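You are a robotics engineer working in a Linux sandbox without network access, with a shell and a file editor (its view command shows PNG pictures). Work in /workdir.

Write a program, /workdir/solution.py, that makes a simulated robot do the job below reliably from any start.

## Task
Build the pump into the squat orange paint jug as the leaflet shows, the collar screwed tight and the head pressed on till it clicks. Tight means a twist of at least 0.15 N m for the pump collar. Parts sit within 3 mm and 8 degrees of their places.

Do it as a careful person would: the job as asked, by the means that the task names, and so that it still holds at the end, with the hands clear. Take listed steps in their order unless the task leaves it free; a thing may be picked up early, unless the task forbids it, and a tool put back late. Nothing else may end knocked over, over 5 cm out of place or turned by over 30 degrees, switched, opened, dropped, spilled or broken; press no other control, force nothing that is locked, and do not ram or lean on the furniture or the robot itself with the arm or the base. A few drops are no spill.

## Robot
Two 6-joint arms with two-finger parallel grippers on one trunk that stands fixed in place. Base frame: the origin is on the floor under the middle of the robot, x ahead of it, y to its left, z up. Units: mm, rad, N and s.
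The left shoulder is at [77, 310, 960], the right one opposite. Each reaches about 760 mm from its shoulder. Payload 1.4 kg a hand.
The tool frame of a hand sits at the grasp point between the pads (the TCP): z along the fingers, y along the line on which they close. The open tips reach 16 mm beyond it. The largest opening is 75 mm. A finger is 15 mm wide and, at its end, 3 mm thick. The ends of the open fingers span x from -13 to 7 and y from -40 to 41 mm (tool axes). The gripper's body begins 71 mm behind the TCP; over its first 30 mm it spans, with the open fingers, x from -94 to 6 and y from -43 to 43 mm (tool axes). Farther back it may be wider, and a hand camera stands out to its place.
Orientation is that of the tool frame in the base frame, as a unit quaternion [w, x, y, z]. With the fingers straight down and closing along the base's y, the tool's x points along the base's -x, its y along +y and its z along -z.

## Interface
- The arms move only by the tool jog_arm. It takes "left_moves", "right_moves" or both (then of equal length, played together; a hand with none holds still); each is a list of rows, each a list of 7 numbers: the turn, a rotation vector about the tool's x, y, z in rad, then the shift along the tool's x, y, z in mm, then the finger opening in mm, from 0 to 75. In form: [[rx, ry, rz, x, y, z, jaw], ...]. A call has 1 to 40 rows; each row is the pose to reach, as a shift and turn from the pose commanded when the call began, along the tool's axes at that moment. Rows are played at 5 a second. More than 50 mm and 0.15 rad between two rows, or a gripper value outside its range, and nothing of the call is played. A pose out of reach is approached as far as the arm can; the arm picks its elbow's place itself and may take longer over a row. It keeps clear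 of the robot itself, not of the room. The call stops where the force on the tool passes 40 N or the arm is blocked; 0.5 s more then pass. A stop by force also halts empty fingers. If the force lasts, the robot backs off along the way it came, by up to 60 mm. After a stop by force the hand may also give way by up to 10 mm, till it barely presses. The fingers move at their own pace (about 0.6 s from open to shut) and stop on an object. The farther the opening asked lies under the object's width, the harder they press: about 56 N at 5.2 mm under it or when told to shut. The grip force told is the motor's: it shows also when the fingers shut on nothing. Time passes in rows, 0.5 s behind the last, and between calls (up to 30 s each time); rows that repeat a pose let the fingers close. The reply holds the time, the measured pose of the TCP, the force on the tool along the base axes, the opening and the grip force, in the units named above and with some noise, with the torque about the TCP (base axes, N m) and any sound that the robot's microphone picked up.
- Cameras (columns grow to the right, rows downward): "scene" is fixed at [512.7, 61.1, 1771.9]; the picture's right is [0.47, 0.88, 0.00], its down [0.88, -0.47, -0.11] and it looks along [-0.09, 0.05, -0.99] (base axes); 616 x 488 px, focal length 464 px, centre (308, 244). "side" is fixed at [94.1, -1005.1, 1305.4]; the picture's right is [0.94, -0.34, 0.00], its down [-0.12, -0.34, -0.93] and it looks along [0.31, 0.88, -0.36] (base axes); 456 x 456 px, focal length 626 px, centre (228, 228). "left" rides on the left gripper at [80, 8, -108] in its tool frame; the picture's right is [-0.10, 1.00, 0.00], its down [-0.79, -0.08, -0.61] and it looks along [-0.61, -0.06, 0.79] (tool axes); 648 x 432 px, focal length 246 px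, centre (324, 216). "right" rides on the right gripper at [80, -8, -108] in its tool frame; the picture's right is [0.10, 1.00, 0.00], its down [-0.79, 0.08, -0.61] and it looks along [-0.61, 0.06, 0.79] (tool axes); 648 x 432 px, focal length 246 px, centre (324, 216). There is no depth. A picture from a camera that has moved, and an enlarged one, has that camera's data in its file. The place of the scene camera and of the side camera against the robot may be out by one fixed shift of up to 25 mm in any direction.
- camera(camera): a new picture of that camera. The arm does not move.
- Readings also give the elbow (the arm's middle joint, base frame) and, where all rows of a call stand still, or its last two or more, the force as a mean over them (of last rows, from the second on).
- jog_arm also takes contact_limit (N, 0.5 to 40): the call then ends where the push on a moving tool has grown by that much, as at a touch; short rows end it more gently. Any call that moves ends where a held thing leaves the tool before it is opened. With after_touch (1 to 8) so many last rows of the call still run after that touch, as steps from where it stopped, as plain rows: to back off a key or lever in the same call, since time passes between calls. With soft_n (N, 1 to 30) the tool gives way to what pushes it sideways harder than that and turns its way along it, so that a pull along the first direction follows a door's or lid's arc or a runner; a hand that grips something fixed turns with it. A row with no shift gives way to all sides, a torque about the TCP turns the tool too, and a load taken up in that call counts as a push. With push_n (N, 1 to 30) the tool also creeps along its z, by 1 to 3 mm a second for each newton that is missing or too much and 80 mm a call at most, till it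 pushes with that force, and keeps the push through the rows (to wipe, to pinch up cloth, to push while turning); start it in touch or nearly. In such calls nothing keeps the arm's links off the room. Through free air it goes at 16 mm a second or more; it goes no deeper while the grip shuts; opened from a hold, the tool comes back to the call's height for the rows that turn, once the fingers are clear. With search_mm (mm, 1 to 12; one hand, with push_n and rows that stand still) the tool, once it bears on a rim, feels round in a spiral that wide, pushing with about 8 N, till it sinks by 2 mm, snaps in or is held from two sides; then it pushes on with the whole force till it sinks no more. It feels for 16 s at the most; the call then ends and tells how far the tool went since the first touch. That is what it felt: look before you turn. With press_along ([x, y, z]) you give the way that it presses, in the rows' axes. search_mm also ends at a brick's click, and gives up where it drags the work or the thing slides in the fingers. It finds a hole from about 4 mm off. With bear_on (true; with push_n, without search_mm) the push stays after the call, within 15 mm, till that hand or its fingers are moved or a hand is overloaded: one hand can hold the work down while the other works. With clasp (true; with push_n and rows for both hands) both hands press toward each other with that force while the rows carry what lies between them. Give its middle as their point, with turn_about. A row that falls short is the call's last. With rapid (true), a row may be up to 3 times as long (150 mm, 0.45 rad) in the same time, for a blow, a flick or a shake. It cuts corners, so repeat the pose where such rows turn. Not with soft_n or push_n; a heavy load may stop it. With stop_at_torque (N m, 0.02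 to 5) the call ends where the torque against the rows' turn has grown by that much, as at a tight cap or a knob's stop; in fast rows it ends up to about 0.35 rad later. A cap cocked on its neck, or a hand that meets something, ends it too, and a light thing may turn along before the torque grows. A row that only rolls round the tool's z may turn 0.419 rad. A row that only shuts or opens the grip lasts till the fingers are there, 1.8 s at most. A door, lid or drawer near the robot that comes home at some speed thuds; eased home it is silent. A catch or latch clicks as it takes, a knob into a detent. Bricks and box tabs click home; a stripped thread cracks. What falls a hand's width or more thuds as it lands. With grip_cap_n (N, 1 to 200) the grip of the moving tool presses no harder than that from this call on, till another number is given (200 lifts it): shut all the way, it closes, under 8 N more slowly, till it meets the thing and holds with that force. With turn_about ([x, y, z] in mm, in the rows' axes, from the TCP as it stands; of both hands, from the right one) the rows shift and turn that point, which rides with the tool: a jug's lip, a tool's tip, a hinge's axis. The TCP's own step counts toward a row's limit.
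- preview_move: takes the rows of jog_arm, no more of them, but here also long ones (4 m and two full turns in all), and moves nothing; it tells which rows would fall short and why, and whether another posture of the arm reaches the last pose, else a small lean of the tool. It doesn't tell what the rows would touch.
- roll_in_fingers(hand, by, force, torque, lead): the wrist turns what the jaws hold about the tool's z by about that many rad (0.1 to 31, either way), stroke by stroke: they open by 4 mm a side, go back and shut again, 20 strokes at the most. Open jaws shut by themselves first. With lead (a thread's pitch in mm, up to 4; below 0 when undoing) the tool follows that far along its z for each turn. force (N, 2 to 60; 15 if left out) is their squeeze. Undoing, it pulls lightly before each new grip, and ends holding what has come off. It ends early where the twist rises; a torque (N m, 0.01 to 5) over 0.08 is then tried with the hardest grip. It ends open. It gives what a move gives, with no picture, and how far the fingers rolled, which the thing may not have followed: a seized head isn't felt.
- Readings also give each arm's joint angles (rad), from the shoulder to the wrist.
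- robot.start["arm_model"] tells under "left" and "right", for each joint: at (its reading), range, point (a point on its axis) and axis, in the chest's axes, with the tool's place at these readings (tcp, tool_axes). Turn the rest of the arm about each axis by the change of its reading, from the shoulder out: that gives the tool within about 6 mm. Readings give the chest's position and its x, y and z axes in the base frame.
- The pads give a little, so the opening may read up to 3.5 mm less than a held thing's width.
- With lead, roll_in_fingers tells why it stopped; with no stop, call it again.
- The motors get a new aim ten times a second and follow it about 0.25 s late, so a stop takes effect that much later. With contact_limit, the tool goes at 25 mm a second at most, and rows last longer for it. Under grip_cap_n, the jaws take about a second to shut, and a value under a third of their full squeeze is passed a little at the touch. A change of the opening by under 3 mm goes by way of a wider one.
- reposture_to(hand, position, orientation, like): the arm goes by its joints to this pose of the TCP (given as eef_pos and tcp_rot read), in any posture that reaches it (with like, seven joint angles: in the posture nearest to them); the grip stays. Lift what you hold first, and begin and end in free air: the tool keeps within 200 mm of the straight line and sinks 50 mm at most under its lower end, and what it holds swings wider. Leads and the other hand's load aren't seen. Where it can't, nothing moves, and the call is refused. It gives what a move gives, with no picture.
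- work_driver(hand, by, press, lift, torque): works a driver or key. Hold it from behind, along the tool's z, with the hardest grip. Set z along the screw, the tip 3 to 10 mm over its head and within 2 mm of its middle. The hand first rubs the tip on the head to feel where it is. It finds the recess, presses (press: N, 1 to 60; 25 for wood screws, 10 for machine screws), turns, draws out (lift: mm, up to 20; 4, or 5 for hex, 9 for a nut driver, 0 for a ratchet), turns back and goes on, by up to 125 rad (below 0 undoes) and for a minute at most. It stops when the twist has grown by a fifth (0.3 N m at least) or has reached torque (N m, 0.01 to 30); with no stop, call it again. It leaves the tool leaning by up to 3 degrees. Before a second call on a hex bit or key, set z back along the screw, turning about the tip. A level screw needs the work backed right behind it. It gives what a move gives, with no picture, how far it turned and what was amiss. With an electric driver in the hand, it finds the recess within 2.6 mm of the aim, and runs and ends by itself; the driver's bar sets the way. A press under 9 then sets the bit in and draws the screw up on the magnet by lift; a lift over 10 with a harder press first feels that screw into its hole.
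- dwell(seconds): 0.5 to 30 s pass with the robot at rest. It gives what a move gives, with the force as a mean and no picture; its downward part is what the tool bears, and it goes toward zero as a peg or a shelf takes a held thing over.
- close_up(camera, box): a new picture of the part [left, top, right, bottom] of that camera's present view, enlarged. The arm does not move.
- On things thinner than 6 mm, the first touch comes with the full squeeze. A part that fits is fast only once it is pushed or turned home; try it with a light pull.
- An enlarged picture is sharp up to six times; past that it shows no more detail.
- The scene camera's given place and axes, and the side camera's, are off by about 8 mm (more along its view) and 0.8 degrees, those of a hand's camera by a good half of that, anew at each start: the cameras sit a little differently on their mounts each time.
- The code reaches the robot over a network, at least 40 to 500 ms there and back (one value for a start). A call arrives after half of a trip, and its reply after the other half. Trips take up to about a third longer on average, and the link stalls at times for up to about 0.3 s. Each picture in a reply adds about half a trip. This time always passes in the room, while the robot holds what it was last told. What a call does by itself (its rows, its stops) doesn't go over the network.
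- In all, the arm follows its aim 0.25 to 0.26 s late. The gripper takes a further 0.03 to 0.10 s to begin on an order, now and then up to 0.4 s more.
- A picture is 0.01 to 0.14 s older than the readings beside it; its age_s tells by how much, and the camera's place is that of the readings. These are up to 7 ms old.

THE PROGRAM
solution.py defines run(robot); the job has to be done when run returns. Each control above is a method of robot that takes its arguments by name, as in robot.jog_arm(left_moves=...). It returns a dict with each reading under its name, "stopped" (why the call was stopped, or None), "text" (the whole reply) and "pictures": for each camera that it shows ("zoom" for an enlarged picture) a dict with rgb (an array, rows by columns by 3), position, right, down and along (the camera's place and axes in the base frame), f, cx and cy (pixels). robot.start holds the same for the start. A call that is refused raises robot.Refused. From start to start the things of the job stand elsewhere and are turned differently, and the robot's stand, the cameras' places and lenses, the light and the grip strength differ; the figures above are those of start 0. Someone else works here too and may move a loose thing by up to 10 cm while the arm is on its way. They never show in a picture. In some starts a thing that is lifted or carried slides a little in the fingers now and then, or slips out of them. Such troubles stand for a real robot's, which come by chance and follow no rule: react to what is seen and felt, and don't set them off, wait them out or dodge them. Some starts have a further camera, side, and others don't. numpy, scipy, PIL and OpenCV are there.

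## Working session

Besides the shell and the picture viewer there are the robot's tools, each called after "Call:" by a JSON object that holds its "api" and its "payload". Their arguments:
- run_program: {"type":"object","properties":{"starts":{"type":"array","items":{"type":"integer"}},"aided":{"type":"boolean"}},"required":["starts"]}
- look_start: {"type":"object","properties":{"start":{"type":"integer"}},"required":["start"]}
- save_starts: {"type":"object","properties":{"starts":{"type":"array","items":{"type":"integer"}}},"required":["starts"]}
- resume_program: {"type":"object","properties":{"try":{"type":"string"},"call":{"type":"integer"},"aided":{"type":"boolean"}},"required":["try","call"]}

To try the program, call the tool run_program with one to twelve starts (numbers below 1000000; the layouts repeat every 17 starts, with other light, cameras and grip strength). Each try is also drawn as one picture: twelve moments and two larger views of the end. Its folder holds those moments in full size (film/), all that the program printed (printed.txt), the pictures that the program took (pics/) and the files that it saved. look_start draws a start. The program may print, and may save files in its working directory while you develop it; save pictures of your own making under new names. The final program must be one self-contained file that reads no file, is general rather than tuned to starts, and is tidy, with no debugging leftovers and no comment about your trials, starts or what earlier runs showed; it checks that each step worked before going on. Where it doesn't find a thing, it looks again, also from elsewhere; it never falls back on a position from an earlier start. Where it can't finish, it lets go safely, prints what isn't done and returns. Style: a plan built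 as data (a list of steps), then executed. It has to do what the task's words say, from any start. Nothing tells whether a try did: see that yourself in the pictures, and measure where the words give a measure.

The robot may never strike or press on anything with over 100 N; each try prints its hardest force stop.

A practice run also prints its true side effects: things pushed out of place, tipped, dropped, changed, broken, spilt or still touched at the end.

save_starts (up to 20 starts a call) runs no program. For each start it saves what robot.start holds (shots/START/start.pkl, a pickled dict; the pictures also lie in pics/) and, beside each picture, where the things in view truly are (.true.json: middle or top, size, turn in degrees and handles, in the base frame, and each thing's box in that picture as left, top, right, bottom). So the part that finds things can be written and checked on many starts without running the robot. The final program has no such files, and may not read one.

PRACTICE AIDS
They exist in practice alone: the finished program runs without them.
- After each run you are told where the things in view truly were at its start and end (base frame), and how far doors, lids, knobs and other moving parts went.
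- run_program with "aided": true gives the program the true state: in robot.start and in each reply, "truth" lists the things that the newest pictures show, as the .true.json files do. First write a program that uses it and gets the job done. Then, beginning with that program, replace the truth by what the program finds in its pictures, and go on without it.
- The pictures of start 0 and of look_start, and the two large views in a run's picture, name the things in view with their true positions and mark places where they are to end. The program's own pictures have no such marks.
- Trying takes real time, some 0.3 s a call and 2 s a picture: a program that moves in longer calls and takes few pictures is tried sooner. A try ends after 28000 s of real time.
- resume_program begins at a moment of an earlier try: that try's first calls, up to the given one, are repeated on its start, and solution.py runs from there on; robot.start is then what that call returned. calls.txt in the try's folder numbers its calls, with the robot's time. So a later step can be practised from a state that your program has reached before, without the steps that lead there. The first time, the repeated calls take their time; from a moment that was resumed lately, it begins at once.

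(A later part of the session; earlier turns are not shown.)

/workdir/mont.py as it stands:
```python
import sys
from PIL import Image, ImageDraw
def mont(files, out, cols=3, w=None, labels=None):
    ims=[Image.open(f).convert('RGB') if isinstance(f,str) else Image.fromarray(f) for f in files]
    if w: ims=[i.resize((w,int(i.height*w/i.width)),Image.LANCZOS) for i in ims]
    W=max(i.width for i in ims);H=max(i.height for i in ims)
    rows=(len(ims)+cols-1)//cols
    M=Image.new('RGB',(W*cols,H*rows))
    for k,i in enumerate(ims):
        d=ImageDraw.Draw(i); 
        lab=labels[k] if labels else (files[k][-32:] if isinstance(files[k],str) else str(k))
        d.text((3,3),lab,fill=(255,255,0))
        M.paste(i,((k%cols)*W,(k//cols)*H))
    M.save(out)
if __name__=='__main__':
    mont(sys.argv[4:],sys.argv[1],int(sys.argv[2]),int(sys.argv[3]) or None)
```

Call:
{"api": "run_program", "payload": {"starts": [5019,5036,5020,5021,5022,5023,5024,5025,5026,5027,5028,5029]}}

```text
start 5019: the program ran to its end; ended at 730 s after 376 calls; force stops 0; side effects: none; picture: runs/062_start5019/film.png
truly, at the start (base frame, mm): squat paint jug middle [595.0, -62.0, 807.0], turned -150.0 degrees; pump barrel middle [581.0, 141.0, 820.0], turned -127.0 degrees; valve ball middle [492.0, 114.0, 761.0], turned 143.0 degrees; pump spring middle [536.0, 81.0, 769.0], turned 143.0 degrees; pump piston middle [538.0, 174.0, 787.0], turned 143.0 degrees; dose ring middle [301.0, -88.0, 746.0], turned 142.0 degrees; pump collar middle [372.0, -30.0, 756.0], turned -159.0 degrees; pump head middle [405.0, -137.0, 776.0], turned -28.0 degrees; peg block middle [408.0, -131.0, 758.0], turned -118.0 degrees; drying board middle [540.0, 128.0, 787.0],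 turned -127.0 degrees
truly, at the end (base frame, mm): squat paint jug middle [592.0, -56.0, 807.0], turned -167.0 degrees; pump barrel middle [593.0, -57.0, 820.0], turned -157.0 degrees; valve ball middle [593.0, -57.0, 821.0], turned 113.0 degrees; pump spring middle [593.0, -56.0, 848.0], turned 105.0 degrees; pump piston middle [592.0, -56.0, 900.0], turned 21.0 degrees; dose ring middle [592.0, -56.0, 900.0], turned 73.0 degrees; pump collar middle [592.0, -56.0, 877.0], turned -27.0 degrees; pump head middle [587.0, -30.0, 936.0], turned -168.0 degrees; peg block middle [409.0, -131.0, 758.0], turned -118.0 degrees; drying board middle [539.0, 129.0, 787.0], turned -126.0 degrees
The pump is built into the jug.

start 5036: the program ran to its end; ended at 814 s after 374 calls; force stops 0; side effects: none; picture: runs/062_start5036/film.png
truly, at the start (base frame, mm): squat paint jug middle [595.0, -62.0, 807.0], turned -150.0 degrees; pump barrel middle [581.0, 141.0, 820.0], turned -127.0 degrees; valve ball middle [492.0, 114.0, 761.0], turned 143.0 degrees; pump spring middle [536.0, 81.0, 769.0], turned 143.0 degrees; pump piston middle [538.0, 174.0, 787.0], turned 143.0 degrees; dose ring middle [301.0, -88.0, 746.0], turned 142.0 degrees; pump collar middle [372.0, -30.0, 756.0], turned -159.0 degrees; pump head middle [405.0, -137.0, 776.0], turned -28.0 degrees; peg block middle [408.0, -131.0, 758.0], turned -118.0 degrees; drying board middle [540.0, 128.0, 787.0], turned -127.0 degrees
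truly, at the end (base frame, mm): squat paint jug middle [595.0, -61.0, 807.0], turned -158.0 degrees; pump barrel middle [595.0, -60.0, 820.0], turned -150.0 degrees; valve ball middle [595.0, -60.0, 821.0], turned 130.0 degrees; pump spring middle [595.0, -60.0, 848.0], turned 108.0 degrees; pump piston middle [595.0, -61.0, 900.0], turned 39.0 degrees; dose ring middle [595.0, -60.0, 900.0], turned 69.0 degrees; pump collar middle [595.0, -61.0, 877.0], turned -17.0 degrees; pump head middle [585.0, -36.0, 936.0], turned -158.0 degrees; peg block middle [408.0, -131.0, 758.0], turned -117.0 degrees; drying board middle [538.0, 129.0, 787.0], turned -126.0 degrees
The pump is built into the jug.

start 5020: the program ran to its end; ended at 710 s after 360 calls; force stops 0; side effects: none; picture: runs/062_start5020/film.png
truly, at the start (base frame, mm): squat paint jug middle [555.0, -93.0, 807.0], turned -116.0 degrees; pump barrel middle [507.0, 103.0, 820.0], turned -93.0 degrees; valve ball middle [448.0, 32.0, 761.0], turned 177.0 degrees; pump spring middle [503.0, 29.0, 769.0], turned 177.0 degrees; pump piston middle [452.0, 107.0, 787.0], turned 177.0 degrees; dose ring middle [427.0, -298.0, 746.0], turned -175.0 degrees; pump collar middle [437.0, -189.0, 756.0], turned -74.0 degrees; pump head middle [570.0, -241.0, 776.0], turned -18.0 degrees; drying board middle [480.0, 70.0, 787.0], turned -93.0 degrees; peg block middle [572.0, -235.0, 758.0], turned -108.0 degrees
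truly, at the end (base frame, mm): squat paint jug middle [553.0, -94.0, 807.0], turned -126.0 degrees; pump barrel middle [553.0, -95.0, 820.0], turned -127.0 degrees; valve ball middle [553.0, -95.0, 821.0], turned 153.0 degrees; pump spring middle [553.0, -96.0, 848.0], turned 151.0 degrees; pump piston middle [553.0, -94.0, 900.0], turned 80.0 degrees; dose ring middle [553.0, -94.0, 900.0], turned -124.0 degrees; pump collar middle [553.0, -94.0, 877.0], turned 86.0 degrees; pump head middle [532.0, -78.0, 937.0], turned -127.0 degrees; peg block middle [572.0, -235.0, 758.0], turned -108.0 degrees; drying board middle [479.0, 70.0, 787.0], turned -93.0 degrees
The pump is built into the jug.

start 5021: the program ran to its end; ended at 717 s after 379 calls; force stops 0; side effects: none; picture: runs/062_start5021/film.png
truly, at the start (base frame, mm): squat paint jug middle [599.0, -41.0, 807.0], turned -85.0 degrees; pump barrel middle [482.0, 173.0, 820.0], turned -93.0 degrees; valve ball middle [423.0, 101.0, 761.0], turned 177.0 degrees; pump spring middle [478.0, 98.0, 769.0], turned 177.0 degrees; pump piston middle [427.0, 176.0, 787.0], turned 177.0 degrees; dose ring middle [394.0, -185.0, 746.0], turned -156.0 degrees; pump collar middle [465.0, -59.0, 756.0], turned -100.0 degrees; pump head middle [577.0, -189.0, 776.0], turned -2.0 degrees; drying board middle [455.0, 139.0, 787.0], turned -93.0 degrees
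truly, at the end (base frame, mm): squat paint jug middle [599.0, -37.0, 807.0], turned -98.0 degrees; pump barrel middle [599.0, -37.0, 820.0], turned -125.0 degrees; valve ball middle [599.0, -37.0, 821.0], turned 145.0 degrees; pump spring middle [600.0, -37.0, 848.0], turned 147.0 degrees; pump piston middle [599.0, -37.0, 900.0], turned 66.0 degrees; dose ring middle [599.0, -37.0, 900.0], turned -116.0 degrees; pump collar middle [599.0, -37.0, 877.0], turned 56.0 degrees; pump head middle [572.0, -32.0, 936.0], turned -99.0 degrees; drying board middle [455.0, 141.0, 787.0], turned -93.0 degrees; peg block middle [576.0, -182.0, 758.0], turned -91.0 degrees
The pump is built into the jug.

start 5022: the program ran to its end; ended at 708 s after 361 calls; force stops 0; side effects: none; picture: runs/062_start5022/film.png
truly, at the start (base frame, mm): squat paint jug middle [556.0, -31.0, 807.0], turned -69.0 degrees; pump barrel middle [542.0, 193.0, 820.0], turned -74.0 degrees; valve ball middle [509.0, 106.0, 761.0], turned -164.0 degrees; pump spring middle [562.0, 121.0, 769.0], turned -164.0 degrees; pump piston middle [489.0, 178.0, 787.0], turned -164.0 degrees; dose ring middle [455.0, -281.0, 746.0], turned -176.0 degrees; pump collar middle [476.0, -218.0, 756.0], turned -109.0 degrees; pump head middle [569.0, -271.0, 776.0], turned 5.0 degrees
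truly, at the end (base frame, mm): squat paint jug middle [554.0, -28.0, 807.0], turned -83.0 degrees; pump barrel middle [555.0, -28.0, 820.0], turned -104.0 degrees; pump spring middle [555.0, -28.0, 848.0], turned 132.0 degrees; pump piston middle [554.0, -28.0, 900.0], turned 131.0 degrees; dose ring middle [554.0, -28.0, 900.0], turned -144.0 degrees; pump collar middle [554.0, -28.0, 877.0], turned 66.0 degrees; pump head middle [528.0, -30.0, 936.0], turned -85.0 degrees; peg block middle [569.0, -264.0, 758.0], turned -86.0 degrees; drying board middle [526.0, 153.0, 787.0], turned -74.0 degrees
The pump is built into the jug.

start 5023: the program ran to its end; ended at 798 s after 407 calls; force stops 0; side effects: none; picture: runs/062_start5023/film.png
truly, at the start (base frame, mm): squat paint jug middle [538.0, -79.0, 807.0], turned -73.0 degrees; pump barrel middle [578.0, 125.0, 820.0], turned -114.0 degrees; valve ball middle [497.0, 80.0, 761.0], turned 156.0 degrees; pump spring middle [547.0, 57.0, 769.0], turned 156.0 degrees; pump piston middle [528.0, 148.0, 787.0], turned 156.0 degrees; dose ring middle [389.0, -267.0, 746.0], turned 167.0 degrees; pump collar middle [405.0, -188.0, 756.0], turned -80.0 degrees; pump head middle [521.0, -277.0, 776.0], turned 6.0 degrees; drying board middle [541.0, 104.0, 787.0], turned -114.0 degrees; peg block middle [521.0, -270.0, 758.0], turned -84.0 degrees
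truly, at the end (base frame, mm): squat paint jug middle [535.0, -79.0, 807.0], turned -84.0 degrees; pump barrel middle [535.0, -79.0, 820.0], turned -151.0 degrees; valve ball middle [535.0, -79.0, 821.0], turned 126.0 degrees; pump spring middle [536.0, -80.0, 848.0], turned 149.0 degrees; pump piston middle [535.0, -79.0, 900.0], turned 101.0 degrees; dose ring middle [535.0, -79.0, 900.0], turned 146.0 degrees; pump collar middle [535.0, -79.0, 877.0], turned 97.0 degrees; pump head middle [508.0, -81.0, 936.0], turned -85.0 degrees; peg block middle [520.0, -270.0, 758.0], turned -83.0 degrees; drying board middle [540.0, 104.0, 787.0], turned -114.0 degrees
The pump is built into the jug.

start 5024: the program ran to its end; ended at 776 s after 359 calls; force stops 0; side effects: none; picture: runs/062_start5024/film.png
truly, at the start (base frame, mm): squat paint jug middle [555.0, -52.0, 807.0], turned -105.0 degrees; pump barrel middle [532.0, 157.0, 820.0], turned -111.0 degrees; valve ball middle [454.0, 106.0, 761.0], turned 159.0 degrees; pump spring middle [506.0, 87.0, 769.0], turned 159.0 degrees; pump piston middle [481.0, 176.0, 787.0], turned 159.0 degrees; dose ring middle [440.0, -313.0, 746.0], turned 143.0 degrees; pump collar middle [432.0, -140.0, 756.0], turned -95.0 degrees; pump head middle [580.0, -219.0, 776.0], turned -15.0 degrees; drying board middle [497.0, 133.0, 787.0], turned -111.0 degrees; peg block middle [582.0, -212.0, 758.0], turned -105.0 degrees
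truly, at the end (base frame, mm): squat paint jug middle [554.0, -50.0, 807.0], turned -116.0 degrees; pump barrel middle [554.0, -50.0, 820.0], turned -134.0 degrees; valve ball middle [554.0, -50.0, 821.0], turned 104.0 degrees; pump spring middle [554.0, -50.0, 848.0], turned 133.0 degrees; pump piston middle [555.0, -50.0, 900.0], turned 76.0 degrees; dose ring middle [554.0, -50.0, 900.0], turned 172.0 degrees; pump collar middle [554.0, -50.0, 877.0], turned 73.0 degrees; pump head middle [531.0, -38.0, 936.0], turned -117.0 degrees; drying board middle [495.0, 134.0, 787.0], turned -110.0 degrees; peg block middle [581.0, -213.0, 758.0], turned -105.0 degrees
The pump is built into the jug.

start 5025: the program ran to its end; ended at 752 s after 369 calls; force stops 0; side effects: none; picture: runs/062_start5025/film.png
truly, at the start (base frame, mm): squat paint jug middle [530.0, -43.0, 807.0], turned -74.0 degrees; pump barrel middle [556.0, 210.0, 820.0], turned -86.0 degrees; valve ball middle [507.0, 131.0, 761.0], turned -176.0 degrees; pump spring middle [562.0, 135.0, 769.0], turned -176.0 degrees; pump piston middle [502.0, 206.0, 787.0], turned -176.0 degrees; dose ring middle [475.0, -275.0, 746.0], turned 158.0 degrees; pump collar middle [410.0, -108.0, 756.0], turned -101.0 degrees; pump head middle [555.0, -235.0, 776.0], turned -17.0 degrees; drying board middle [534.0, 173.0, 787.0], turned -86.0 degrees; peg block middle [557.0, -229.0, 758.0], turned -107.0 degrees
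truly, at the end (base frame, mm): squat paint jug middle [526.0, -38.0, 807.0], turned -85.0 degrees; pump barrel middle [527.0, -38.0, 820.0], turned -130.0 degrees; valve ball middle [527.0, -38.0, 821.0], turned -164.0 degrees; pump spring middle [526.0, -38.0, 848.0], turned 77.0 degrees; pump piston middle [527.0, -39.0, 900.0], turned 128.0 degrees; dose ring middle [527.0, -38.0, 900.0], turned -179.0 degrees; pump collar middle [526.0, -38.0, 877.0], turned 57.0 degrees; pump head middle [500.0, -40.0, 936.0], turned -86.0 degrees; peg block middle [555.0, -228.0, 758.0], turned -106.0 degrees; drying board middle [533.0, 173.0, 787.0], turned -85.0 degrees
The pump is built into the jug.

start 5026: the program ran to its end; ended at 722 s after 357 calls; force stops 0; side effects: none; picture: runs/062_start5026/film.png
truly, at the start (base frame, mm): squat paint jug middle [555.0, -72.0, 807.0], turned -98.0 degrees; pump barrel middle [520.0, 140.0, 820.0], turned -73.0 degrees; valve ball middle [489.0, 53.0, 761.0], turned -163.0 degrees; pump spring middle [541.0, 68.0, 769.0], turned -163.0 degrees; pump piston middle [467.0, 124.0, 787.0], turned -163.0 degrees; dose ring middle [393.0, -197.0, 746.0], turned -145.0 degrees; pump collar middle [414.0, -104.0, 756.0], turned -53.0 degrees; pump head middle [519.0, -212.0, 776.0], turned -25.0 degrees; peg block middle [522.0, -206.0, 758.0], turned -115.0 degrees; drying board middle [506.0, 99.0, 787.0], turned -73.0 degrees
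truly, at the end (base frame, mm): squat paint jug middle [554.0, -69.0, 807.0], turned -111.0 degrees; pump barrel middle [554.0, -69.0, 820.0], turned -105.0 degrees; valve ball middle [554.0, -69.0, 821.0], turned 177.0 degrees; pump spring middle [554.0, -69.0, 848.0], turned 169.0 degrees; pump piston middle [554.0, -70.0, 900.0], turned 116.0 degrees; dose ring middle [554.0, -70.0, 900.0], turned -105.0 degrees; pump collar middle [554.0, -69.0, 877.0], turned 98.0 degrees; pump head middle [529.0, -59.0, 936.0], turned -113.0 degrees; peg block middle [523.0, -206.0, 758.0], turned -115.0 degrees; drying board middle [505.0, 100.0, 787.0], turned -73.0 degrees
The pump is built into the jug.

start 5027: the program ran to its end; ended at 703 s after 363 calls; force stops 0; side effects: none; picture: runs/062_start5027/film.png
truly, at the start (base frame, mm): squat paint jug middle [567.0, -79.0, 807.0], turned -56.0 degrees; pump barrel middle [486.0, 187.0, 820.0], turned -85.0 degrees; valve ball middle [438.0, 107.0, 761.0], turned -175.0 degrees; pump spring middle [492.0, 112.0, 769.0], turned -175.0 degrees; pump piston middle [431.0, 182.0, 787.0], turned -175.0 degrees; dose ring middle [487.0, -311.0, 746.0], turned -147.0 degrees; pump collar middle [434.0, -174.0, 756.0], turned -127.0 degrees; pump head middle [573.0, -231.0, 776.0], turned 14.0 degrees; drying board middle [464.0, 150.0, 787.0], turned -85.0 degrees
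truly, at the end (base frame, mm): squat paint jug middle [562.0, -79.0, 807.0], turned -64.0 degrees; pump barrel middle [563.0, -79.0, 820.0], turned -137.0 degrees; pump spring middle [563.0, -80.0, 848.0], turned 152.0 degrees; pump piston middle [562.0, -80.0, 900.0], turned 144.0 degrees; dose ring middle [562.0, -79.0, 900.0], turned -127.0 degrees; pump collar middle [562.0, -79.0, 877.0], turned 34.0 degrees; pump head middle [539.0, -92.0, 937.0], turned -63.0 degrees; drying board middle [464.0, 149.0, 787.0], turned -84.0 degrees; peg block middle [570.0, -225.0, 758.0], turned -74.0 degrees
The pump is built into the jug.

start 5028: the program ran to its end; ended at 664 s after 350 calls; force stops 0; side effects: none; picture: runs/062_start5028/film.png
truly, at the start (base frame, mm): squat paint jug middle [575.0, -28.0, 807.0], turned -98.0 degrees; pump barrel middle [498.0, 205.0, 820.0], turned -68.0 degrees; valve ball middle [474.0, 115.0, 761.0], turned -158.0 degrees; pump spring middle [525.0, 135.0, 769.0], turned -158.0 degrees; pump piston middle [447.0, 184.0, 787.0], turned -158.0 degrees; dose ring middle [381.0, -277.0, 746.0], turned 177.0 degrees; pump collar middle [452.0, -71.0, 756.0], turned -125.0 degrees; pump head middle [526.0, -218.0, 776.0], turned -34.0 degrees; peg block middle [530.0, -212.0, 758.0], turned -124.0 degrees; drying board middle [487.0, 163.0, 787.0], turned -68.0 degrees
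truly, at the end (base frame, mm): squat paint jug middle [573.0, -27.0, 807.0], turned -115.0 degrees; pump barrel middle [573.0, -27.0, 820.0], turned -109.0 degrees; valve ball middle [573.0, -27.0, 821.0], turned 175.0 degrees; pump spring middle [572.0, -27.0, 848.0], turned 131.0 degrees; pump piston middle [573.0, -27.0, 900.0], turned 82.0 degrees; dose ring middle [573.0, -27.0, 900.0], turned -114.0 degrees; pump collar middle [573.0, -27.0, 877.0], turned 19.0 degrees; pump head middle [549.0, -15.0, 936.0], turned -116.0 degrees; drying board middle [486.0, 163.0, 787.0], turned -68.0 degrees; peg block middle [529.0, -213.0, 758.0], turned -123.0 degrees
The pump is built into the jug.

start 5029: the program ran to its end; ended at 691 s after 401 calls; force stops 0; side effects: none; picture: runs/062_start5029/film.png
truly, at the start (base frame, mm): squat paint jug middle [542.0, -64.0, 807.0], turned -104.0 degrees; pump barrel middle [516.0, 200.0, 820.0], turned -91.0 degrees; valve ball middle [460.0, 125.0, 761.0], turned 179.0 degrees; pump spring middle [515.0, 125.0, 769.0], turned 179.0 degrees; pump piston middle [461.0, 200.0, 787.0], turned 179.0 degrees; dose ring middle [505.0, -167.0, 746.0], turned 159.0 degrees; pump collar middle [410.0, -207.0, 756.0], turned -62.0 degrees; pump head middle [524.0, -274.0, 776.0], turned -38.0 degrees; drying board middle [491.0, 165.0, 787.0], turned -91.0 degrees; peg block middle [528.0, -269.0, 758.0], turned -128.0 degrees
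truly, at the end (base frame, mm): squat paint jug middle [542.0, -60.0, 807.0], turned -113.0 degrees; pump barrel middle [542.0, -59.0, 820.0], turned -132.0 degrees; valve ball middle [542.0, -59.0, 821.0], turned -77.0 degrees; pump spring middle [542.0, -60.0, 848.0], turned 127.0 degrees; pump piston middle [542.0, -59.0, 900.0], turned 111.0 degrees; dose ring middle [542.0, -60.0, 900.0], turned 168.0 degrees; pump collar middle [542.0, -60.0, 877.0], turned 116.0 degrees; pump head middle [517.0, -49.0, 936.0], turned -113.0 degrees; drying board middle [489.0, 166.0, 787.0], turned -89.0 degrees; peg block middle [528.0, -269.0, 758.0], turned -128.0 degrees
The pump is built into the jug.
```

```bash
cd /workdir; for d in 032_start1020 037_start4012 050_start4101; do echo == $d; grep -B7 -A6 "left the tool" runs/$d/dev.log | cut -c1-170; done; for d in 5022 5027; do ls runs/062_start$d/pics | grep png | sed -n 28,44p | tr '\n' ' '; echo; done
```

```text
== 032_start1020
p022 #43 left f774 0.7s dtool [ 0.  -0.2  0.2] held [ 0.1 -0.  -0.   0.  -0.  -0. ] jug:356/0.97 barrel:272/0.97
  #44 bear l 6 push 0 asked [  0.7   1.4 -14. ] err [-0.1 -0.2  1.6] F [-1.  -0.6  2.2] T10 [0.3 0.1 0.3] w 25.3
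p023 #45 right f1166 1.0s dtool [ 0.   0.1 -0. ] held [-1.4  0.  -0.4  0.1  0.1 -0.1] jug:224/0.98 barrel:413/0.95 leftF:62/0.93 rightF:122/0.94
SINK barrel 75.7 -14.0 -> 64.7 off 0.4 tilt 0.3
  #46 bear l 6 push 0 asked [ -0.    0.2 -14. ] err [-0.6 -0.2  1.4] F [ 0.  -0.4  1.1] T10 [0.5 0.2 0.2] w 25.3
p024 #47 right f1337 0.8s dtool [-0.  0. -0.] held [ 0.   0.   0.1 -0.1 -0.   0.2] jug:256/0.97 barrel:411/0.96 leftF:9/0.97 leftF:88/0.98 rightF:93/0.92
SINK barrel 64.7 -14.0 -> 52.1 off 0.7 tilt 0.4
  #48 EVENT jog_arm ['stopped in row 8 (left hand): the held thing left the tool; the commanded pose is now the measured one']
TROUBLE call 48 pic 25 Trouble('the barrel slipped out of the fingers')
  #49 jaws l 14.0 -> 14.2 F [0.2 0.3 0.2] grip 0.1
GRIP barrel right lean 55 yaw 20
  #50 drive l 35 asked [-302.6  469.2   56.8] err [ 0.5  0.7 -2.2] F [ 1.7 -0.1  0.9] w 14.2 q3 2.1
  #51 drive r 14 asked [52.2 90.5 30.2] err [-3.8 -1.7 -4.6] F [-0.6  0.6 -0.8] w 55.9 q3 1.4
p025 #52 right f245 0.7s dtool [ 0.1  2.6 -3.1] jug:155/0.83 rightF:68/1.00 rightF:70/0.98
== 037_start4012
p017 #31 right f1473 0.8s dtool [0.1 0.2 0.2] held [ 0.   0.   0.2 -0.  -0.4  0. ] jug:478/0.97 barrel:234/0.95 rightF:30/0.98
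p018 #32 left f747 0.7s dtool [-1.9 -2.1  1.3] held [ 0.4  0.   0.4  0.  -0.3 -0.1] jug:229/0.96 barrel:291/0.92
LINED barrel 52 pics 2 off [-0.1 -2.3  3.4] tilt 0.3
  #33 DIP barrel 85.8 -10.4 -> 77.0 moved [-2.3  0.3 -8.8] dq [ 0.8 14.2 -2.   2.9 -1.5  1.4] F [-0.3  0.2  0.9]
  #38 settle l True calls 5 from [-2.  -2.1  1.6] left [-0.2 -0.8  1.5] tol 0.7 2.0
p019 #39 right f1473 0.7s dtool [0.1 0.2 0.1] held [ 0.   0.   0.4 -0.   0.1  0.1] jug:432/0.97 barrel:229/0.94 rightF:29/0.99
p020 #40 left f768 0.5s dtool [ 1.1  0.6 -0.2] held [ 0.1 -0.  -0.9  0.  -0.2 -0.1] jug:362/0.94 barrel:276/0.92
  #41 EVENT jog_arm ['stopped in row 4 (left hand): the held thing left the tool; the commanded pose is now the measured one']
TROUBLE call 41 pic 21 Lost('it has lost the barrel')
  #42 jaws l 14.0 -> 14.0 F [-0.1  0.6 -0.2] grip 0.0
p021 #43 left f489 0.7s dtool [-0.1 -0.   0.1] jug:111/0.93 barrel:385/0.95 leftF:50/0.99 leftF:45/0.99
p022 #44 right f1128 0.8s dtool [-0.4  0.2  0.1] jug:200/0.97 barrel:338/0.97 rightF:66/0.94
p023 #45 left f503 0.7s dtool [-0.2  0.3  0.2] jug:113/0.93 barrel:428/0.96 leftF:41/0.99 leftF:37/0.99
STATE barrel world [610.5 -71.8 751.8] in jug [-0.4 -0.4 12.2] tilt 0.1 yaw -109 truth None None None None jug None None
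== 050_start4101
p020 #40 left f860 0.2s dtool [0.5 0.4 3.3] held [ 3.6 -0.   0.9 -0.   0.3  0.1] jug:396/0.95 barrel:228/0.94
  #42 settle l True calls 2 from [ 0.8 -0.3 -2.4] left [ 0.5 -0.  -1.6] tol 0.7 2.0
p021 #43 right f1473 0.2s dtool [-0.2  0.3  0.2] held [-0.  -0.   0.2  0.   0.  -0. ] jug:410/0.97 barrel:207/0.98 board:164/0.95 rightF:60/0.84
p022 #44 left f855 0.2s dtool [0. 0. 0.] held [ 0. -0.  0. -0. -0.  0.] jug:389/0.96 barrel:233/0.96
LINED barrel 63 pics 4 off [ 1.2 -0.5  2.4] tilt 0.6
  #45 DIP barrel 73.8 -9.4 -> 63.4 moved [ -2.1   2.3 -10.4] dq [ 0.3 15.7  1.2  0.5  3.6 -0.1] F [-2.7  0.4  0.7]
  #46 bear l 6 push 0 asked [ -1.4   0.8 -14.2] err [-1.3 -1.6 -2.7] F [ 1.9 -1.3  1. ] T10 [-0.2  0.7  0. ] w 24.9
  #47 EVENT jog_arm ['stopped in row 7 (left hand): the held thing left the tool; the commanded pose is now the measured one']
TROUBLE call 47 pic 23 Lost('it has lost the barrel')
  #48 jaws l 18.3 -> 17.7 F [ 0.1  0.7 -0.6] grip 0.0
p023 #49 left f598 0.2s dtool [ 0.8 -0.5 -0.3] jug:326/0.80 barrel:395/0.76 leftF:61/0.98 leftF:53/0.96
p024 #50 right f1140 0.2s dtool [-0.1  0.6 -0.3] jug:200/0.96 barrel:351/0.97 board:248/0.93 rightF:99/0.94
p025 #51 left f613 0.2s dtool [-0.1  0.1 -0.1] jug:185/0.97 barrel:300/0.90 leftF:48/0.98 leftF:43/0.95
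STATE barrel world [594.1 -58.9 751.4] in jug [-0.3  0.8 12.2] tilt 0.1 yaw -140 truth None None None None jug None None
063_right.png 065_zoom.png 068_zoom.png 074_zoom.png 080_zoom.png 086_zoom.png 089_right.png 091_left.png 092_zoom.png 095_zoom.png 096_zoom.png 100_zoom.png 101_zoom.png 106_left.png 108_zoom.png 110_zoom.png 117_zoom.png 
056_zoom.png 057_zoom.png 067_zoom.png 068_zoom.png 078_zoom.png 079_zoom.png 084_right.png 086_zoom.png 089_zoom.png 100_zoom.png 102_right.png 105_left.png 106_zoom.png 108_zoom.png 109_zoom.png 114_zoom.png 115_zoom.png 
```

```bash
cd /workdir; cmp solution.py pump_062.py && cmp solution.py pump.py && echo same; A=runs/062_start5022/pics; B=runs/062_start5027/pics; python3 mont.py v/a.png 4 400 $A/095_zoom.png $A/096_zoom.png $A/100_zoom.png $A/101_zoom.png $B/108_zoom.png $B/109_zoom.png $B/114_zoom.png $B/115_zoom.png; ls $B | grep png | sed -n 44,52p | tr '\n' ' '
```

```text
same
115_zoom.png 119_right.png 121_zoom.png 123_zoom.png 131_zoom.png 134_right.png 136_left.png 137_zoom.png 141_zoom.png 
```

View /workdir/v/a.png

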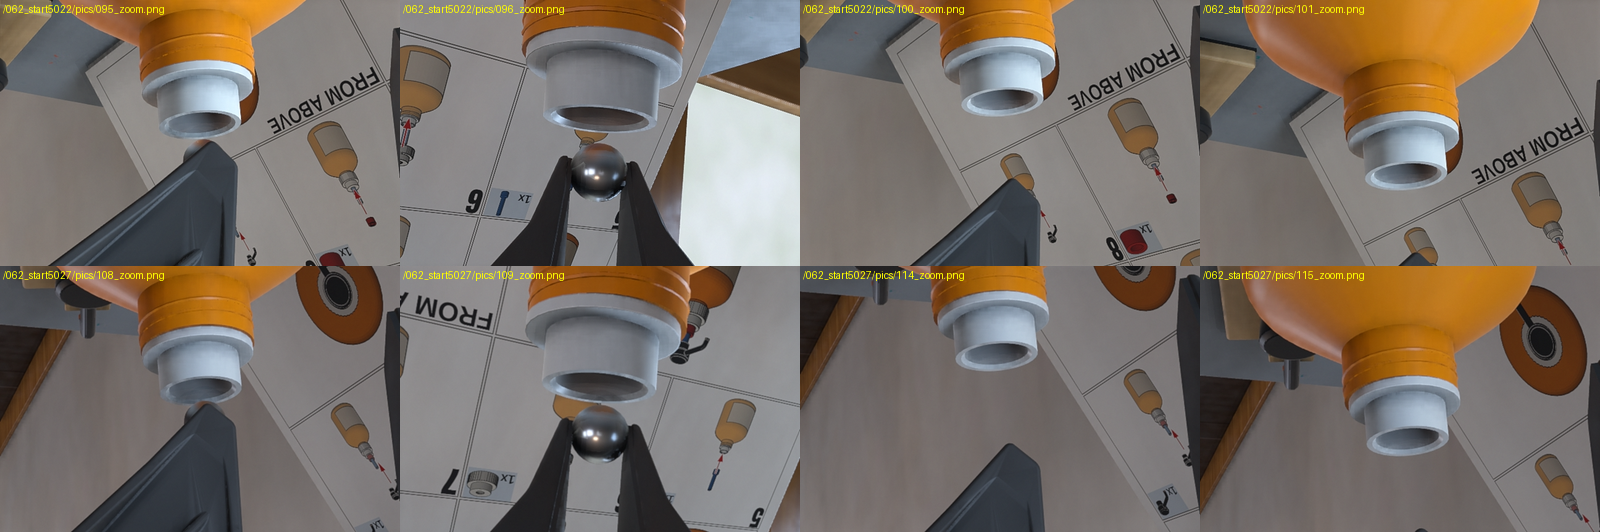

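Call:
{"api": "run_program", "payload": {"starts": [5030,5031,5032,5033,5034,5035,271828,314159,577215,661001,828427,914213]}}

```text
start 5030: the program ran to its end; ended at 708 s after 366 calls; force stops 0; side effects: none; picture: runs/063_start5030/film.png
truly, at the start (base frame, mm): squat paint jug middle [549.0, -79.0, 807.0], turned -124.0 degrees; pump barrel middle [576.0, 180.0, 820.0], turned -84.0 degrees; valve ball middle [529.0, 99.0, 761.0], turned -174.0 degrees; pump spring middle [584.0, 105.0, 769.0], turned -174.0 degrees; pump piston middle [522.0, 174.0, 787.0], turned -174.0 degrees; dose ring middle [434.0, -278.0, 746.0], turned 178.0 degrees; pump collar middle [429.0, -157.0, 756.0], turned -100.0 degrees; pump head middle [512.0, -261.0, 776.0], turned 15.0 degrees; peg block middle [510.0, -254.0, 758.0], turned -75.0 degrees; drying board middle [555.0, 142.0, 787.0], turned -84.0 degrees
truly, at the end (base frame, mm): squat paint jug middle [548.0, -77.0, 807.0], turned -135.0 degrees; pump barrel middle [548.0, -77.0, 820.0], turned -124.0 degrees; valve ball middle [548.0, -77.0, 821.0], turned 154.0 degrees; pump spring middle [549.0, -77.0, 848.0], turned 152.0 degrees; pump piston middle [548.0, -77.0, 900.0], turned 77.0 degrees; dose ring middle [548.0, -77.0, 900.0], turned -162.0 degrees; pump collar middle [548.0, -77.0, 877.0], turned 59.0 degrees; pump head middle [530.0, -58.0, 937.0], turned -136.0 degrees; peg block middle [509.0, -254.0, 758.0], turned -74.0 degrees; drying board middle [554.0, 143.0, 787.0], turned -83.0 degrees
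The pump is built into the jug.

start 5031: the program ran to its end; ended at 708 s after 398 calls; force stops 0; side effects: none; picture: runs/063_start5031/film.png
truly, at the start (base frame, mm): squat paint jug middle [560.0, -56.0, 807.0], turned -100.0 degrees; pump barrel middle [560.0, 160.0, 820.0], turned -102.0 degrees; valve ball middle [490.0, 99.0, 761.0], turned 168.0 degrees; pump spring middle [544.0, 87.0, 769.0], turned 168.0 degrees; pump piston middle [506.0, 172.0, 787.0], turned 168.0 degrees; dose ring middle [552.0, -155.0, 746.0], turned 154.0 degrees; pump collar middle [406.0, -193.0, 756.0], turned -109.0 degrees; pump head middle [571.0, -256.0, 776.0], turned -12.0 degrees
truly, at the end (base frame, mm): squat paint jug middle [557.0, -56.0, 807.0], turned -113.0 degrees; pump barrel middle [557.0, -55.0, 820.0], turned -143.0 degrees; valve ball middle [557.0, -55.0, 821.0], turned 164.0 degrees; pump spring middle [558.0, -55.0, 848.0], turned 135.0 degrees; pump piston middle [558.0, -55.0, 900.0], turned 79.0 degrees; dose ring middle [557.0, -55.0, 900.0], turned 165.0 degrees; pump collar middle [557.0, -56.0, 877.0], turned 77.0 degrees; pump head middle [533.0, -44.0, 937.0], turned -115.0 degrees; peg block middle [572.0, -250.0, 758.0], turned -102.0 degrees; drying board middle [527.0, 132.0, 787.0], turned -102.0 degrees
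The pump is built into the jug.

start 5032: the program ran to its end; ended at 643 s after 332 calls; force stops 0; side effects: none; picture: runs/063_start5032/film.png
truly, at the start (base frame, mm): squat paint jug middle [612.0, -81.0, 807.0], turned -88.0 degrees; pump barrel middle [500.0, 181.0, 820.0], turned -96.0 degrees; valve ball middle [437.0, 112.0, 761.0], turned 174.0 degrees; pump spring middle [492.0, 106.0, 769.0], turned 174.0 degrees; pump piston middle [445.0, 187.0, 787.0], turned 174.0 degrees; dose ring middle [508.0, -175.0, 746.0], turned -169.0 degrees; pump collar middle [442.0, -209.0, 756.0], turned -73.0 degrees; pump head middle [530.0, -267.0, 776.0], turned -4.0 degrees; drying board middle [471.0, 149.0, 787.0], turned -96.0 degrees; peg block middle [531.0, -261.0, 758.0], turned -94.0 degrees
truly, at the end (base frame, mm): squat paint jug middle [611.0, -79.0, 807.0], turned -104.0 degrees; pump barrel middle [611.0, -80.0, 820.0], turned -130.0 degrees; valve ball middle [611.0, -80.0, 821.0], turned -36.0 degrees; pump spring middle [612.0, -79.0, 848.0], turned 118.0 degrees; pump piston middle [611.0, -79.0, 900.0], turned 71.0 degrees; dose ring middle [611.0, -79.0, 900.0], turned -169.0 degrees; pump collar middle [611.0, -79.0, 877.0], turned 91.0 degrees; pump head middle [585.0, -72.0, 936.0], turned -105.0 degrees; peg block middle [530.0, -260.0, 758.0], turned -94.0 degrees; drying board middle [470.0, 150.0, 787.0], turned -95.0 degrees
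The pump is built into the jug.

start 5033: the program ran to its end; ended at 757 s after 392 calls; force stops 0; side effects: none; picture: runs/063_start5033/film.png
truly, at the start (base frame, mm): squat paint jug middle [604.0, -36.0, 807.0], turned -94.0 degrees; pump barrel middle [486.0, 133.0, 820.0], turned -99.0 degrees; valve ball middle [420.0, 68.0, 761.0], turned 171.0 degrees; pump spring middle [474.0, 59.0, 769.0], turned 171.0 degrees; pump piston middle [432.0, 142.0, 787.0], turned 171.0 degrees; dose ring middle [491.0, -247.0, 746.0], turned -158.0 degrees; pump collar middle [521.0, -177.0, 756.0], turned -89.0 degrees; pump head middle [612.0, -182.0, 776.0], turned 9.0 degrees; drying board middle [456.0, 103.0, 787.0], turned -99.0 degrees
truly, at the end (base frame, mm): squat paint jug middle [603.0, -34.0, 807.0], turned -105.0 degrees; pump barrel middle [604.0, -34.0, 820.0], turned -120.0 degrees; valve ball middle [604.0, -34.0, 821.0], turned 90.0 degrees; pump spring middle [604.0, -35.0, 848.0], turned 148.0 degrees; pump piston middle [604.0, -34.0, 900.0], turned 110.0 degrees; dose ring middle [603.0, -34.0, 900.0], turned -138.0 degrees; pump collar middle [603.0, -34.0, 877.0], turned 89.0 degrees; pump head middle [578.0, -27.0, 936.0], turned -106.0 degrees; drying board middle [455.0, 103.0, 787.0], turned -99.0 degrees
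The pump is built into the jug.

start 5034: the program ran to its end; ended at 757 s after 413 calls; force stops 0; side effects: none; picture: runs/063_start5034/film.png
truly, at the start (base frame, mm): squat paint jug middle [601.0, -59.0, 807.0], turned -59.0 degrees; pump barrel middle [483.0, 197.0, 820.0], turned -71.0 degrees; valve ball middle [456.0, 108.0, 761.0], turned -161.0 degrees; pump spring middle [508.0, 126.0, 769.0], turned -161.0 degrees; pump piston middle [431.0, 179.0, 787.0], turned -161.0 degrees; dose ring middle [445.0, -314.0, 746.0], turned 158.0 degrees; pump collar middle [460.0, -72.0, 756.0], turned -90.0 degrees; pump head middle [505.0, -241.0, 776.0], turned -6.0 degrees; peg block middle [505.0, -234.0, 758.0], turned -96.0 degrees; drying board middle [471.0, 156.0, 787.0], turned -71.0 degrees
truly, at the end (base frame, mm): squat paint jug middle [601.0, -55.0, 807.0], turned -76.0 degrees; pump barrel middle [601.0, -55.0, 820.0], turned -122.0 degrees; valve ball middle [601.0, -55.0, 821.0], turned -90.0 degrees; pump spring middle [601.0, -56.0, 848.0], turned 156.0 degrees; pump piston middle [601.0, -56.0, 900.0], turned -169.0 degrees; dose ring middle [601.0, -56.0, 900.0], turned 177.0 degrees; pump collar middle [601.0, -55.0, 877.0], turned 57.0 degrees; pump head middle [575.0, -61.0, 937.0], turned -78.0 degrees; peg block middle [505.0, -234.0, 758.0], turned -95.0 degrees; drying board middle [470.0, 156.0, 787.0], turned -70.0 degrees
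The pump is built into the jug.

start 5035: the program ran to its end; ended at 821 s after 384 calls; force stops 0; side effects: none; picture: runs/063_start5035/film.png
truly, at the start (base frame, mm): squat paint jug middle [601.0, -25.0, 807.0], turned -86.0 degrees; pump barrel middle [474.0, 198.0, 820.0], turned -105.0 degrees; valve ball middle [401.0, 139.0, 761.0], turned 165.0 degrees; pump spring middle [455.0, 125.0, 769.0], turned 165.0 degrees; pump piston middle [421.0, 212.0, 787.0], turned 165.0 degrees; dose ring middle [479.0, -302.0, 746.0], turned -172.0 degrees; pump collar middle [488.0, -181.0, 756.0], turned -82.0 degrees; pump head middle [609.0, -184.0, 776.0], turned 18.0 degrees; drying board middle [441.0, 170.0, 787.0], turned -105.0 degrees; peg block middle [607.0, -178.0, 758.0], turned -72.0 degrees
truly, at the end (base frame, mm): squat paint jug middle [600.0, -22.0, 807.0], turned -103.0 degrees; pump barrel middle [601.0, -21.0, 820.0], turned -158.0 degrees; valve ball middle [601.0, -21.0, 821.0], turned 121.0 degrees; pump spring middle [600.0, -22.0, 848.0], turned 127.0 degrees; pump piston middle [601.0, -21.0, 900.0], turned 23.0 degrees; dose ring middle [601.0, -22.0, 900.0], turned -144.0 degrees; pump collar middle [600.0, -22.0, 878.0], turned 88.0 degrees; pump head middle [574.0, -15.0, 936.0], turned -104.0 degrees; drying board middle [440.0, 171.0, 787.0], turned -104.0 degrees
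The pump is built into the jug.

start 271828: the program ran to its end; ended at 693 s after 365 calls; force stops 0; side effects: none; picture: runs/063_start271828/film.png
truly, at the start (base frame, mm): squat paint jug middle [549.0, -79.0, 807.0], turned -124.0 degrees; pump barrel middle [576.0, 180.0, 820.0], turned -84.0 degrees; valve ball middle [529.0, 99.0, 761.0], turned -174.0 degrees; pump spring middle [584.0, 105.0, 769.0], turned -174.0 degrees; pump piston middle [522.0, 174.0, 787.0], turned -174.0 degrees; dose ring middle [434.0, -278.0, 746.0], turned 178.0 degrees; pump collar middle [429.0, -157.0, 756.0], turned -100.0 degrees; pump head middle [512.0, -261.0, 776.0], turned 15.0 degrees; peg block middle [510.0, -254.0, 758.0], turned -75.0 degrees; drying board middle [555.0, 142.0, 787.0], turned -84.0 degrees
truly, at the end (base frame, mm): squat paint jug middle [547.0, -78.0, 807.0], turned -135.0 degrees; pump barrel middle [547.0, -77.0, 820.0], turned -123.0 degrees; valve ball middle [547.0, -77.0, 821.0], turned 155.0 degrees; pump spring middle [547.0, -76.0, 848.0], turned 153.0 degrees; pump piston middle [547.0, -77.0, 900.0], turned 78.0 degrees; dose ring middle [547.0, -77.0, 900.0], turned -160.0 degrees; pump collar middle [547.0, -78.0, 877.0], turned 68.0 degrees; pump head middle [528.0, -58.0, 936.0], turned -136.0 degrees; peg block middle [508.0, -254.0, 758.0], turned -73.0 degrees; drying board middle [554.0, 143.0, 787.0], turned -83.0 degrees
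The pump is built into the jug.

start 314159: the program ran to its end; ended at 746 s after 411 calls; force stops 0; side effects: none; picture: runs/063_start314159/film.png
truly, at the start (base frame, mm): squat paint jug middle [560.0, -56.0, 807.0], turned -100.0 degrees; pump barrel middle [560.0, 160.0, 820.0], turned -102.0 degrees; valve ball middle [490.0, 99.0, 761.0], turned 168.0 degrees; pump spring middle [544.0, 87.0, 769.0], turned 168.0 degrees; pump piston middle [506.0, 172.0, 787.0], turned 168.0 degrees; dose ring middle [552.0, -155.0, 746.0], turned 154.0 degrees; pump collar middle [406.0, -193.0, 756.0], turned -109.0 degrees; pump head middle [571.0, -256.0, 776.0], turned -12.0 degrees; drying board middle [528.0, 131.0, 787.0], turned -102.0 degrees
truly, at the end (base frame, mm): squat paint jug middle [557.0, -56.0, 807.0], turned -110.0 degrees; pump barrel middle [557.0, -56.0, 820.0], turned -138.0 degrees; valve ball middle [557.0, -56.0, 821.0], turned 146.0 degrees; pump spring middle [558.0, -56.0, 848.0], turned 151.0 degrees; pump piston middle [557.0, -56.0, 900.0], turned 93.0 degrees; dose ring middle [557.0, -56.0, 900.0], turned 143.0 degrees; pump collar middle [557.0, -56.0, 877.0], turned 89.0 degrees; pump head middle [532.0, -46.0, 936.0], turned -112.0 degrees; peg block middle [573.0, -249.0, 758.0], turned -103.0 degrees; drying board middle [527.0, 132.0, 787.0], turned -102.0 degrees
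The pump is built into the jug.

start 577215: the program ran to its end; ended at 740 s after 387 calls; force stops 0; side effects: none; picture: runs/063_start577215/film.png
truly, at the start (base frame, mm): squat paint jug middle [542.0, -64.0, 807.0], turned -104.0 degrees; pump barrel middle [516.0, 200.0, 820.0], turned -91.0 degrees; valve ball middle [460.0, 125.0, 761.0], turned 179.0 degrees; pump spring middle [515.0, 125.0, 769.0], turned 179.0 degrees; pump piston middle [461.0, 200.0, 787.0], turned 179.0 degrees; dose ring middle [505.0, -167.0, 746.0], turned 159.0 degrees; pump collar middle [410.0, -207.0, 756.0], turned -62.0 degrees; pump head middle [524.0, -274.0, 776.0], turned -38.0 degrees; drying board middle [491.0, 165.0, 787.0], turned -91.0 degrees; peg block middle [528.0, -269.0, 758.0], turned -128.0 degrees
truly, at the end (base frame, mm): squat paint jug middle [542.0, -59.0, 807.0], turned -119.0 degrees; pump barrel middle [543.0, -59.0, 820.0], turned -138.0 degrees; valve ball middle [543.0, -59.0, 821.0], turned 114.0 degrees; pump spring middle [543.0, -60.0, 848.0], turned 127.0 degrees; pump piston middle [543.0, -58.0, 900.0], turned 70.0 degrees; dose ring middle [543.0, -59.0, 900.0], turned 168.0 degrees; pump collar middle [542.0, -59.0, 877.0], turned 102.0 degrees; pump head middle [520.0, -44.0, 936.0], turned -121.0 degrees; drying board middle [491.0, 165.0, 787.0], turned -91.0 degrees; peg block middle [528.0, -268.0, 758.0], turned -128.0 degrees
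The pump is built into the jug.

start 661001: the program ran to its end; ended at 714 s after 404 calls; force stops 0; side effects: none; picture: runs/063_start661001/film.png
truly, at the start (base frame, mm): squat paint jug middle [556.0, -31.0, 807.0], turned -69.0 degrees; pump barrel middle [542.0, 193.0, 820.0], turned -74.0 degrees; valve ball middle [509.0, 106.0, 761.0], turned -164.0 degrees; pump spring middle [562.0, 121.0, 769.0], turned -164.0 degrees; pump piston middle [489.0, 178.0, 787.0], turned -164.0 degrees; dose ring middle [455.0, -281.0, 746.0], turned -176.0 degrees; pump collar middle [476.0, -218.0, 756.0], turned -109.0 degrees; pump head middle [569.0, -271.0, 776.0], turned 5.0 degrees; peg block middle [569.0, -264.0, 758.0], turned -85.0 degrees
truly, at the end (base frame, mm): squat paint jug middle [555.0, -29.0, 807.0], turned -75.0 degrees; pump barrel middle [555.0, -28.0, 820.0], turned -96.0 degrees; valve ball middle [555.0, -28.0, 821.0], turned 149.0 degrees; pump spring middle [555.0, -29.0, 848.0], turned 133.0 degrees; pump piston middle [555.0, -28.0, 900.0], turned 143.0 degrees; dose ring middle [555.0, -29.0, 900.0], turned -146.0 degrees; pump collar middle [555.0, -29.0, 877.0], turned 73.0 degrees; pump head middle [529.0, -34.0, 936.0], turned -77.0 degrees; peg block middle [568.0, -264.0, 758.0], turned -85.0 degrees; drying board middle [526.0, 153.0, 787.0], turned -74.0 degrees
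The pump is built into the jug.

start 828427: the program ran to its end; ended at 654 s after 356 calls; force stops 0; side effects: none; picture: runs/063_start828427/film.png
truly, at the start (base frame, mm): squat paint jug middle [612.0, -81.0, 807.0], turned -88.0 degrees; pump barrel middle [500.0, 181.0, 820.0], turned -96.0 degrees; valve ball middle [437.0, 112.0, 761.0], turned 174.0 degrees; pump spring middle [492.0, 106.0, 769.0], turned 174.0 degrees; pump piston middle [445.0, 187.0, 787.0], turned 174.0 degrees; dose ring middle [508.0, -175.0, 746.0], turned -169.0 degrees; pump collar middle [442.0, -209.0, 756.0], turned -73.0 degrees; pump head middle [530.0, -267.0, 776.0], turned -4.0 degrees; drying board middle [471.0, 149.0, 787.0], turned -96.0 degrees; peg block middle [531.0, -261.0, 758.0], turned -94.0 degrees
truly, at the end (base frame, mm): squat paint jug middle [611.0, -80.0, 807.0], turned -95.0 degrees; pump barrel middle [612.0, -80.0, 820.0], turned -119.0 degrees; valve ball middle [612.0, -80.0, 821.0], turned 138.0 degrees; pump spring middle [612.0, -80.0, 848.0], turned 139.0 degrees; pump piston middle [611.0, -80.0, 900.0], turned 87.0 degrees; dose ring middle [611.0, -80.0, 900.0], turned -169.0 degrees; pump collar middle [611.0, -80.0, 877.0], turned 101.0 degrees; pump head middle [585.0, -77.0, 936.0], turned -96.0 degrees; peg block middle [531.0, -261.0, 758.0], turned -95.0 degrees; drying board middle [471.0, 149.0, 787.0], turned -96.0 degrees
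The pump is built into the jug.

start 914213: the program ran to its end; ended at 384 s after 248 calls; force stops 0; side effects: none; picture: runs/063_start914213/film.png
truly, at the start (base frame, mm): squat paint jug middle [595.0, -62.0, 807.0], turned -150.0 degrees; pump barrel middle [581.0, 141.0, 820.0], turned -127.0 degrees; valve ball middle [492.0, 114.0, 761.0], turned 143.0 degrees; pump spring middle [536.0, 81.0, 769.0], turned 143.0 degrees; pump piston middle [538.0, 174.0, 787.0], turned 143.0 degrees; dose ring middle [301.0, -88.0, 746.0], turned 142.0 degrees; pump collar middle [372.0, -30.0, 756.0], turned -159.0 degrees; pump head middle [405.0, -137.0, 776.0], turned -28.0 degrees; peg block middle [408.0, -131.0, 758.0], turned -118.0 degrees; drying board middle [540.0, 128.0, 787.0], turned -127.0 degrees
truly, at the end (base frame, mm): squat paint jug middle [595.0, -62.0, 807.0], turned -150.0 degrees; pump barrel middle [594.0, -62.0, 820.0], turned -133.0 degrees; valve ball middle [594.0, -62.0, 821.0], turned 143.0 degrees; pump spring middle [586.0, -61.0, 899.0], turned 122.0 degrees; pump piston middle [537.0, 175.0, 787.0], turned 143.0 degrees; dose ring middle [301.0, -88.0, 746.0], turned 142.0 degrees; pump collar middle [372.0, -30.0, 756.0], turned -159.0 degrees; pump head middle [405.0, -137.0, 776.0], turned -28.0 degrees; peg block middle [408.0, -131.0, 758.0], turned -118.0 degrees; drying board middle [540.0, 129.0, 787.0], turned -127.0 degrees
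Stopped because it has lost the spring. Not done: put the spring on the ball; put the piston on the spring; set the collar on the jug's neck; screw the collar down; tighten the collar; put the dose ring on the stem; press the head on till it clicks; turn the spout over the label; take the hands clear.
```

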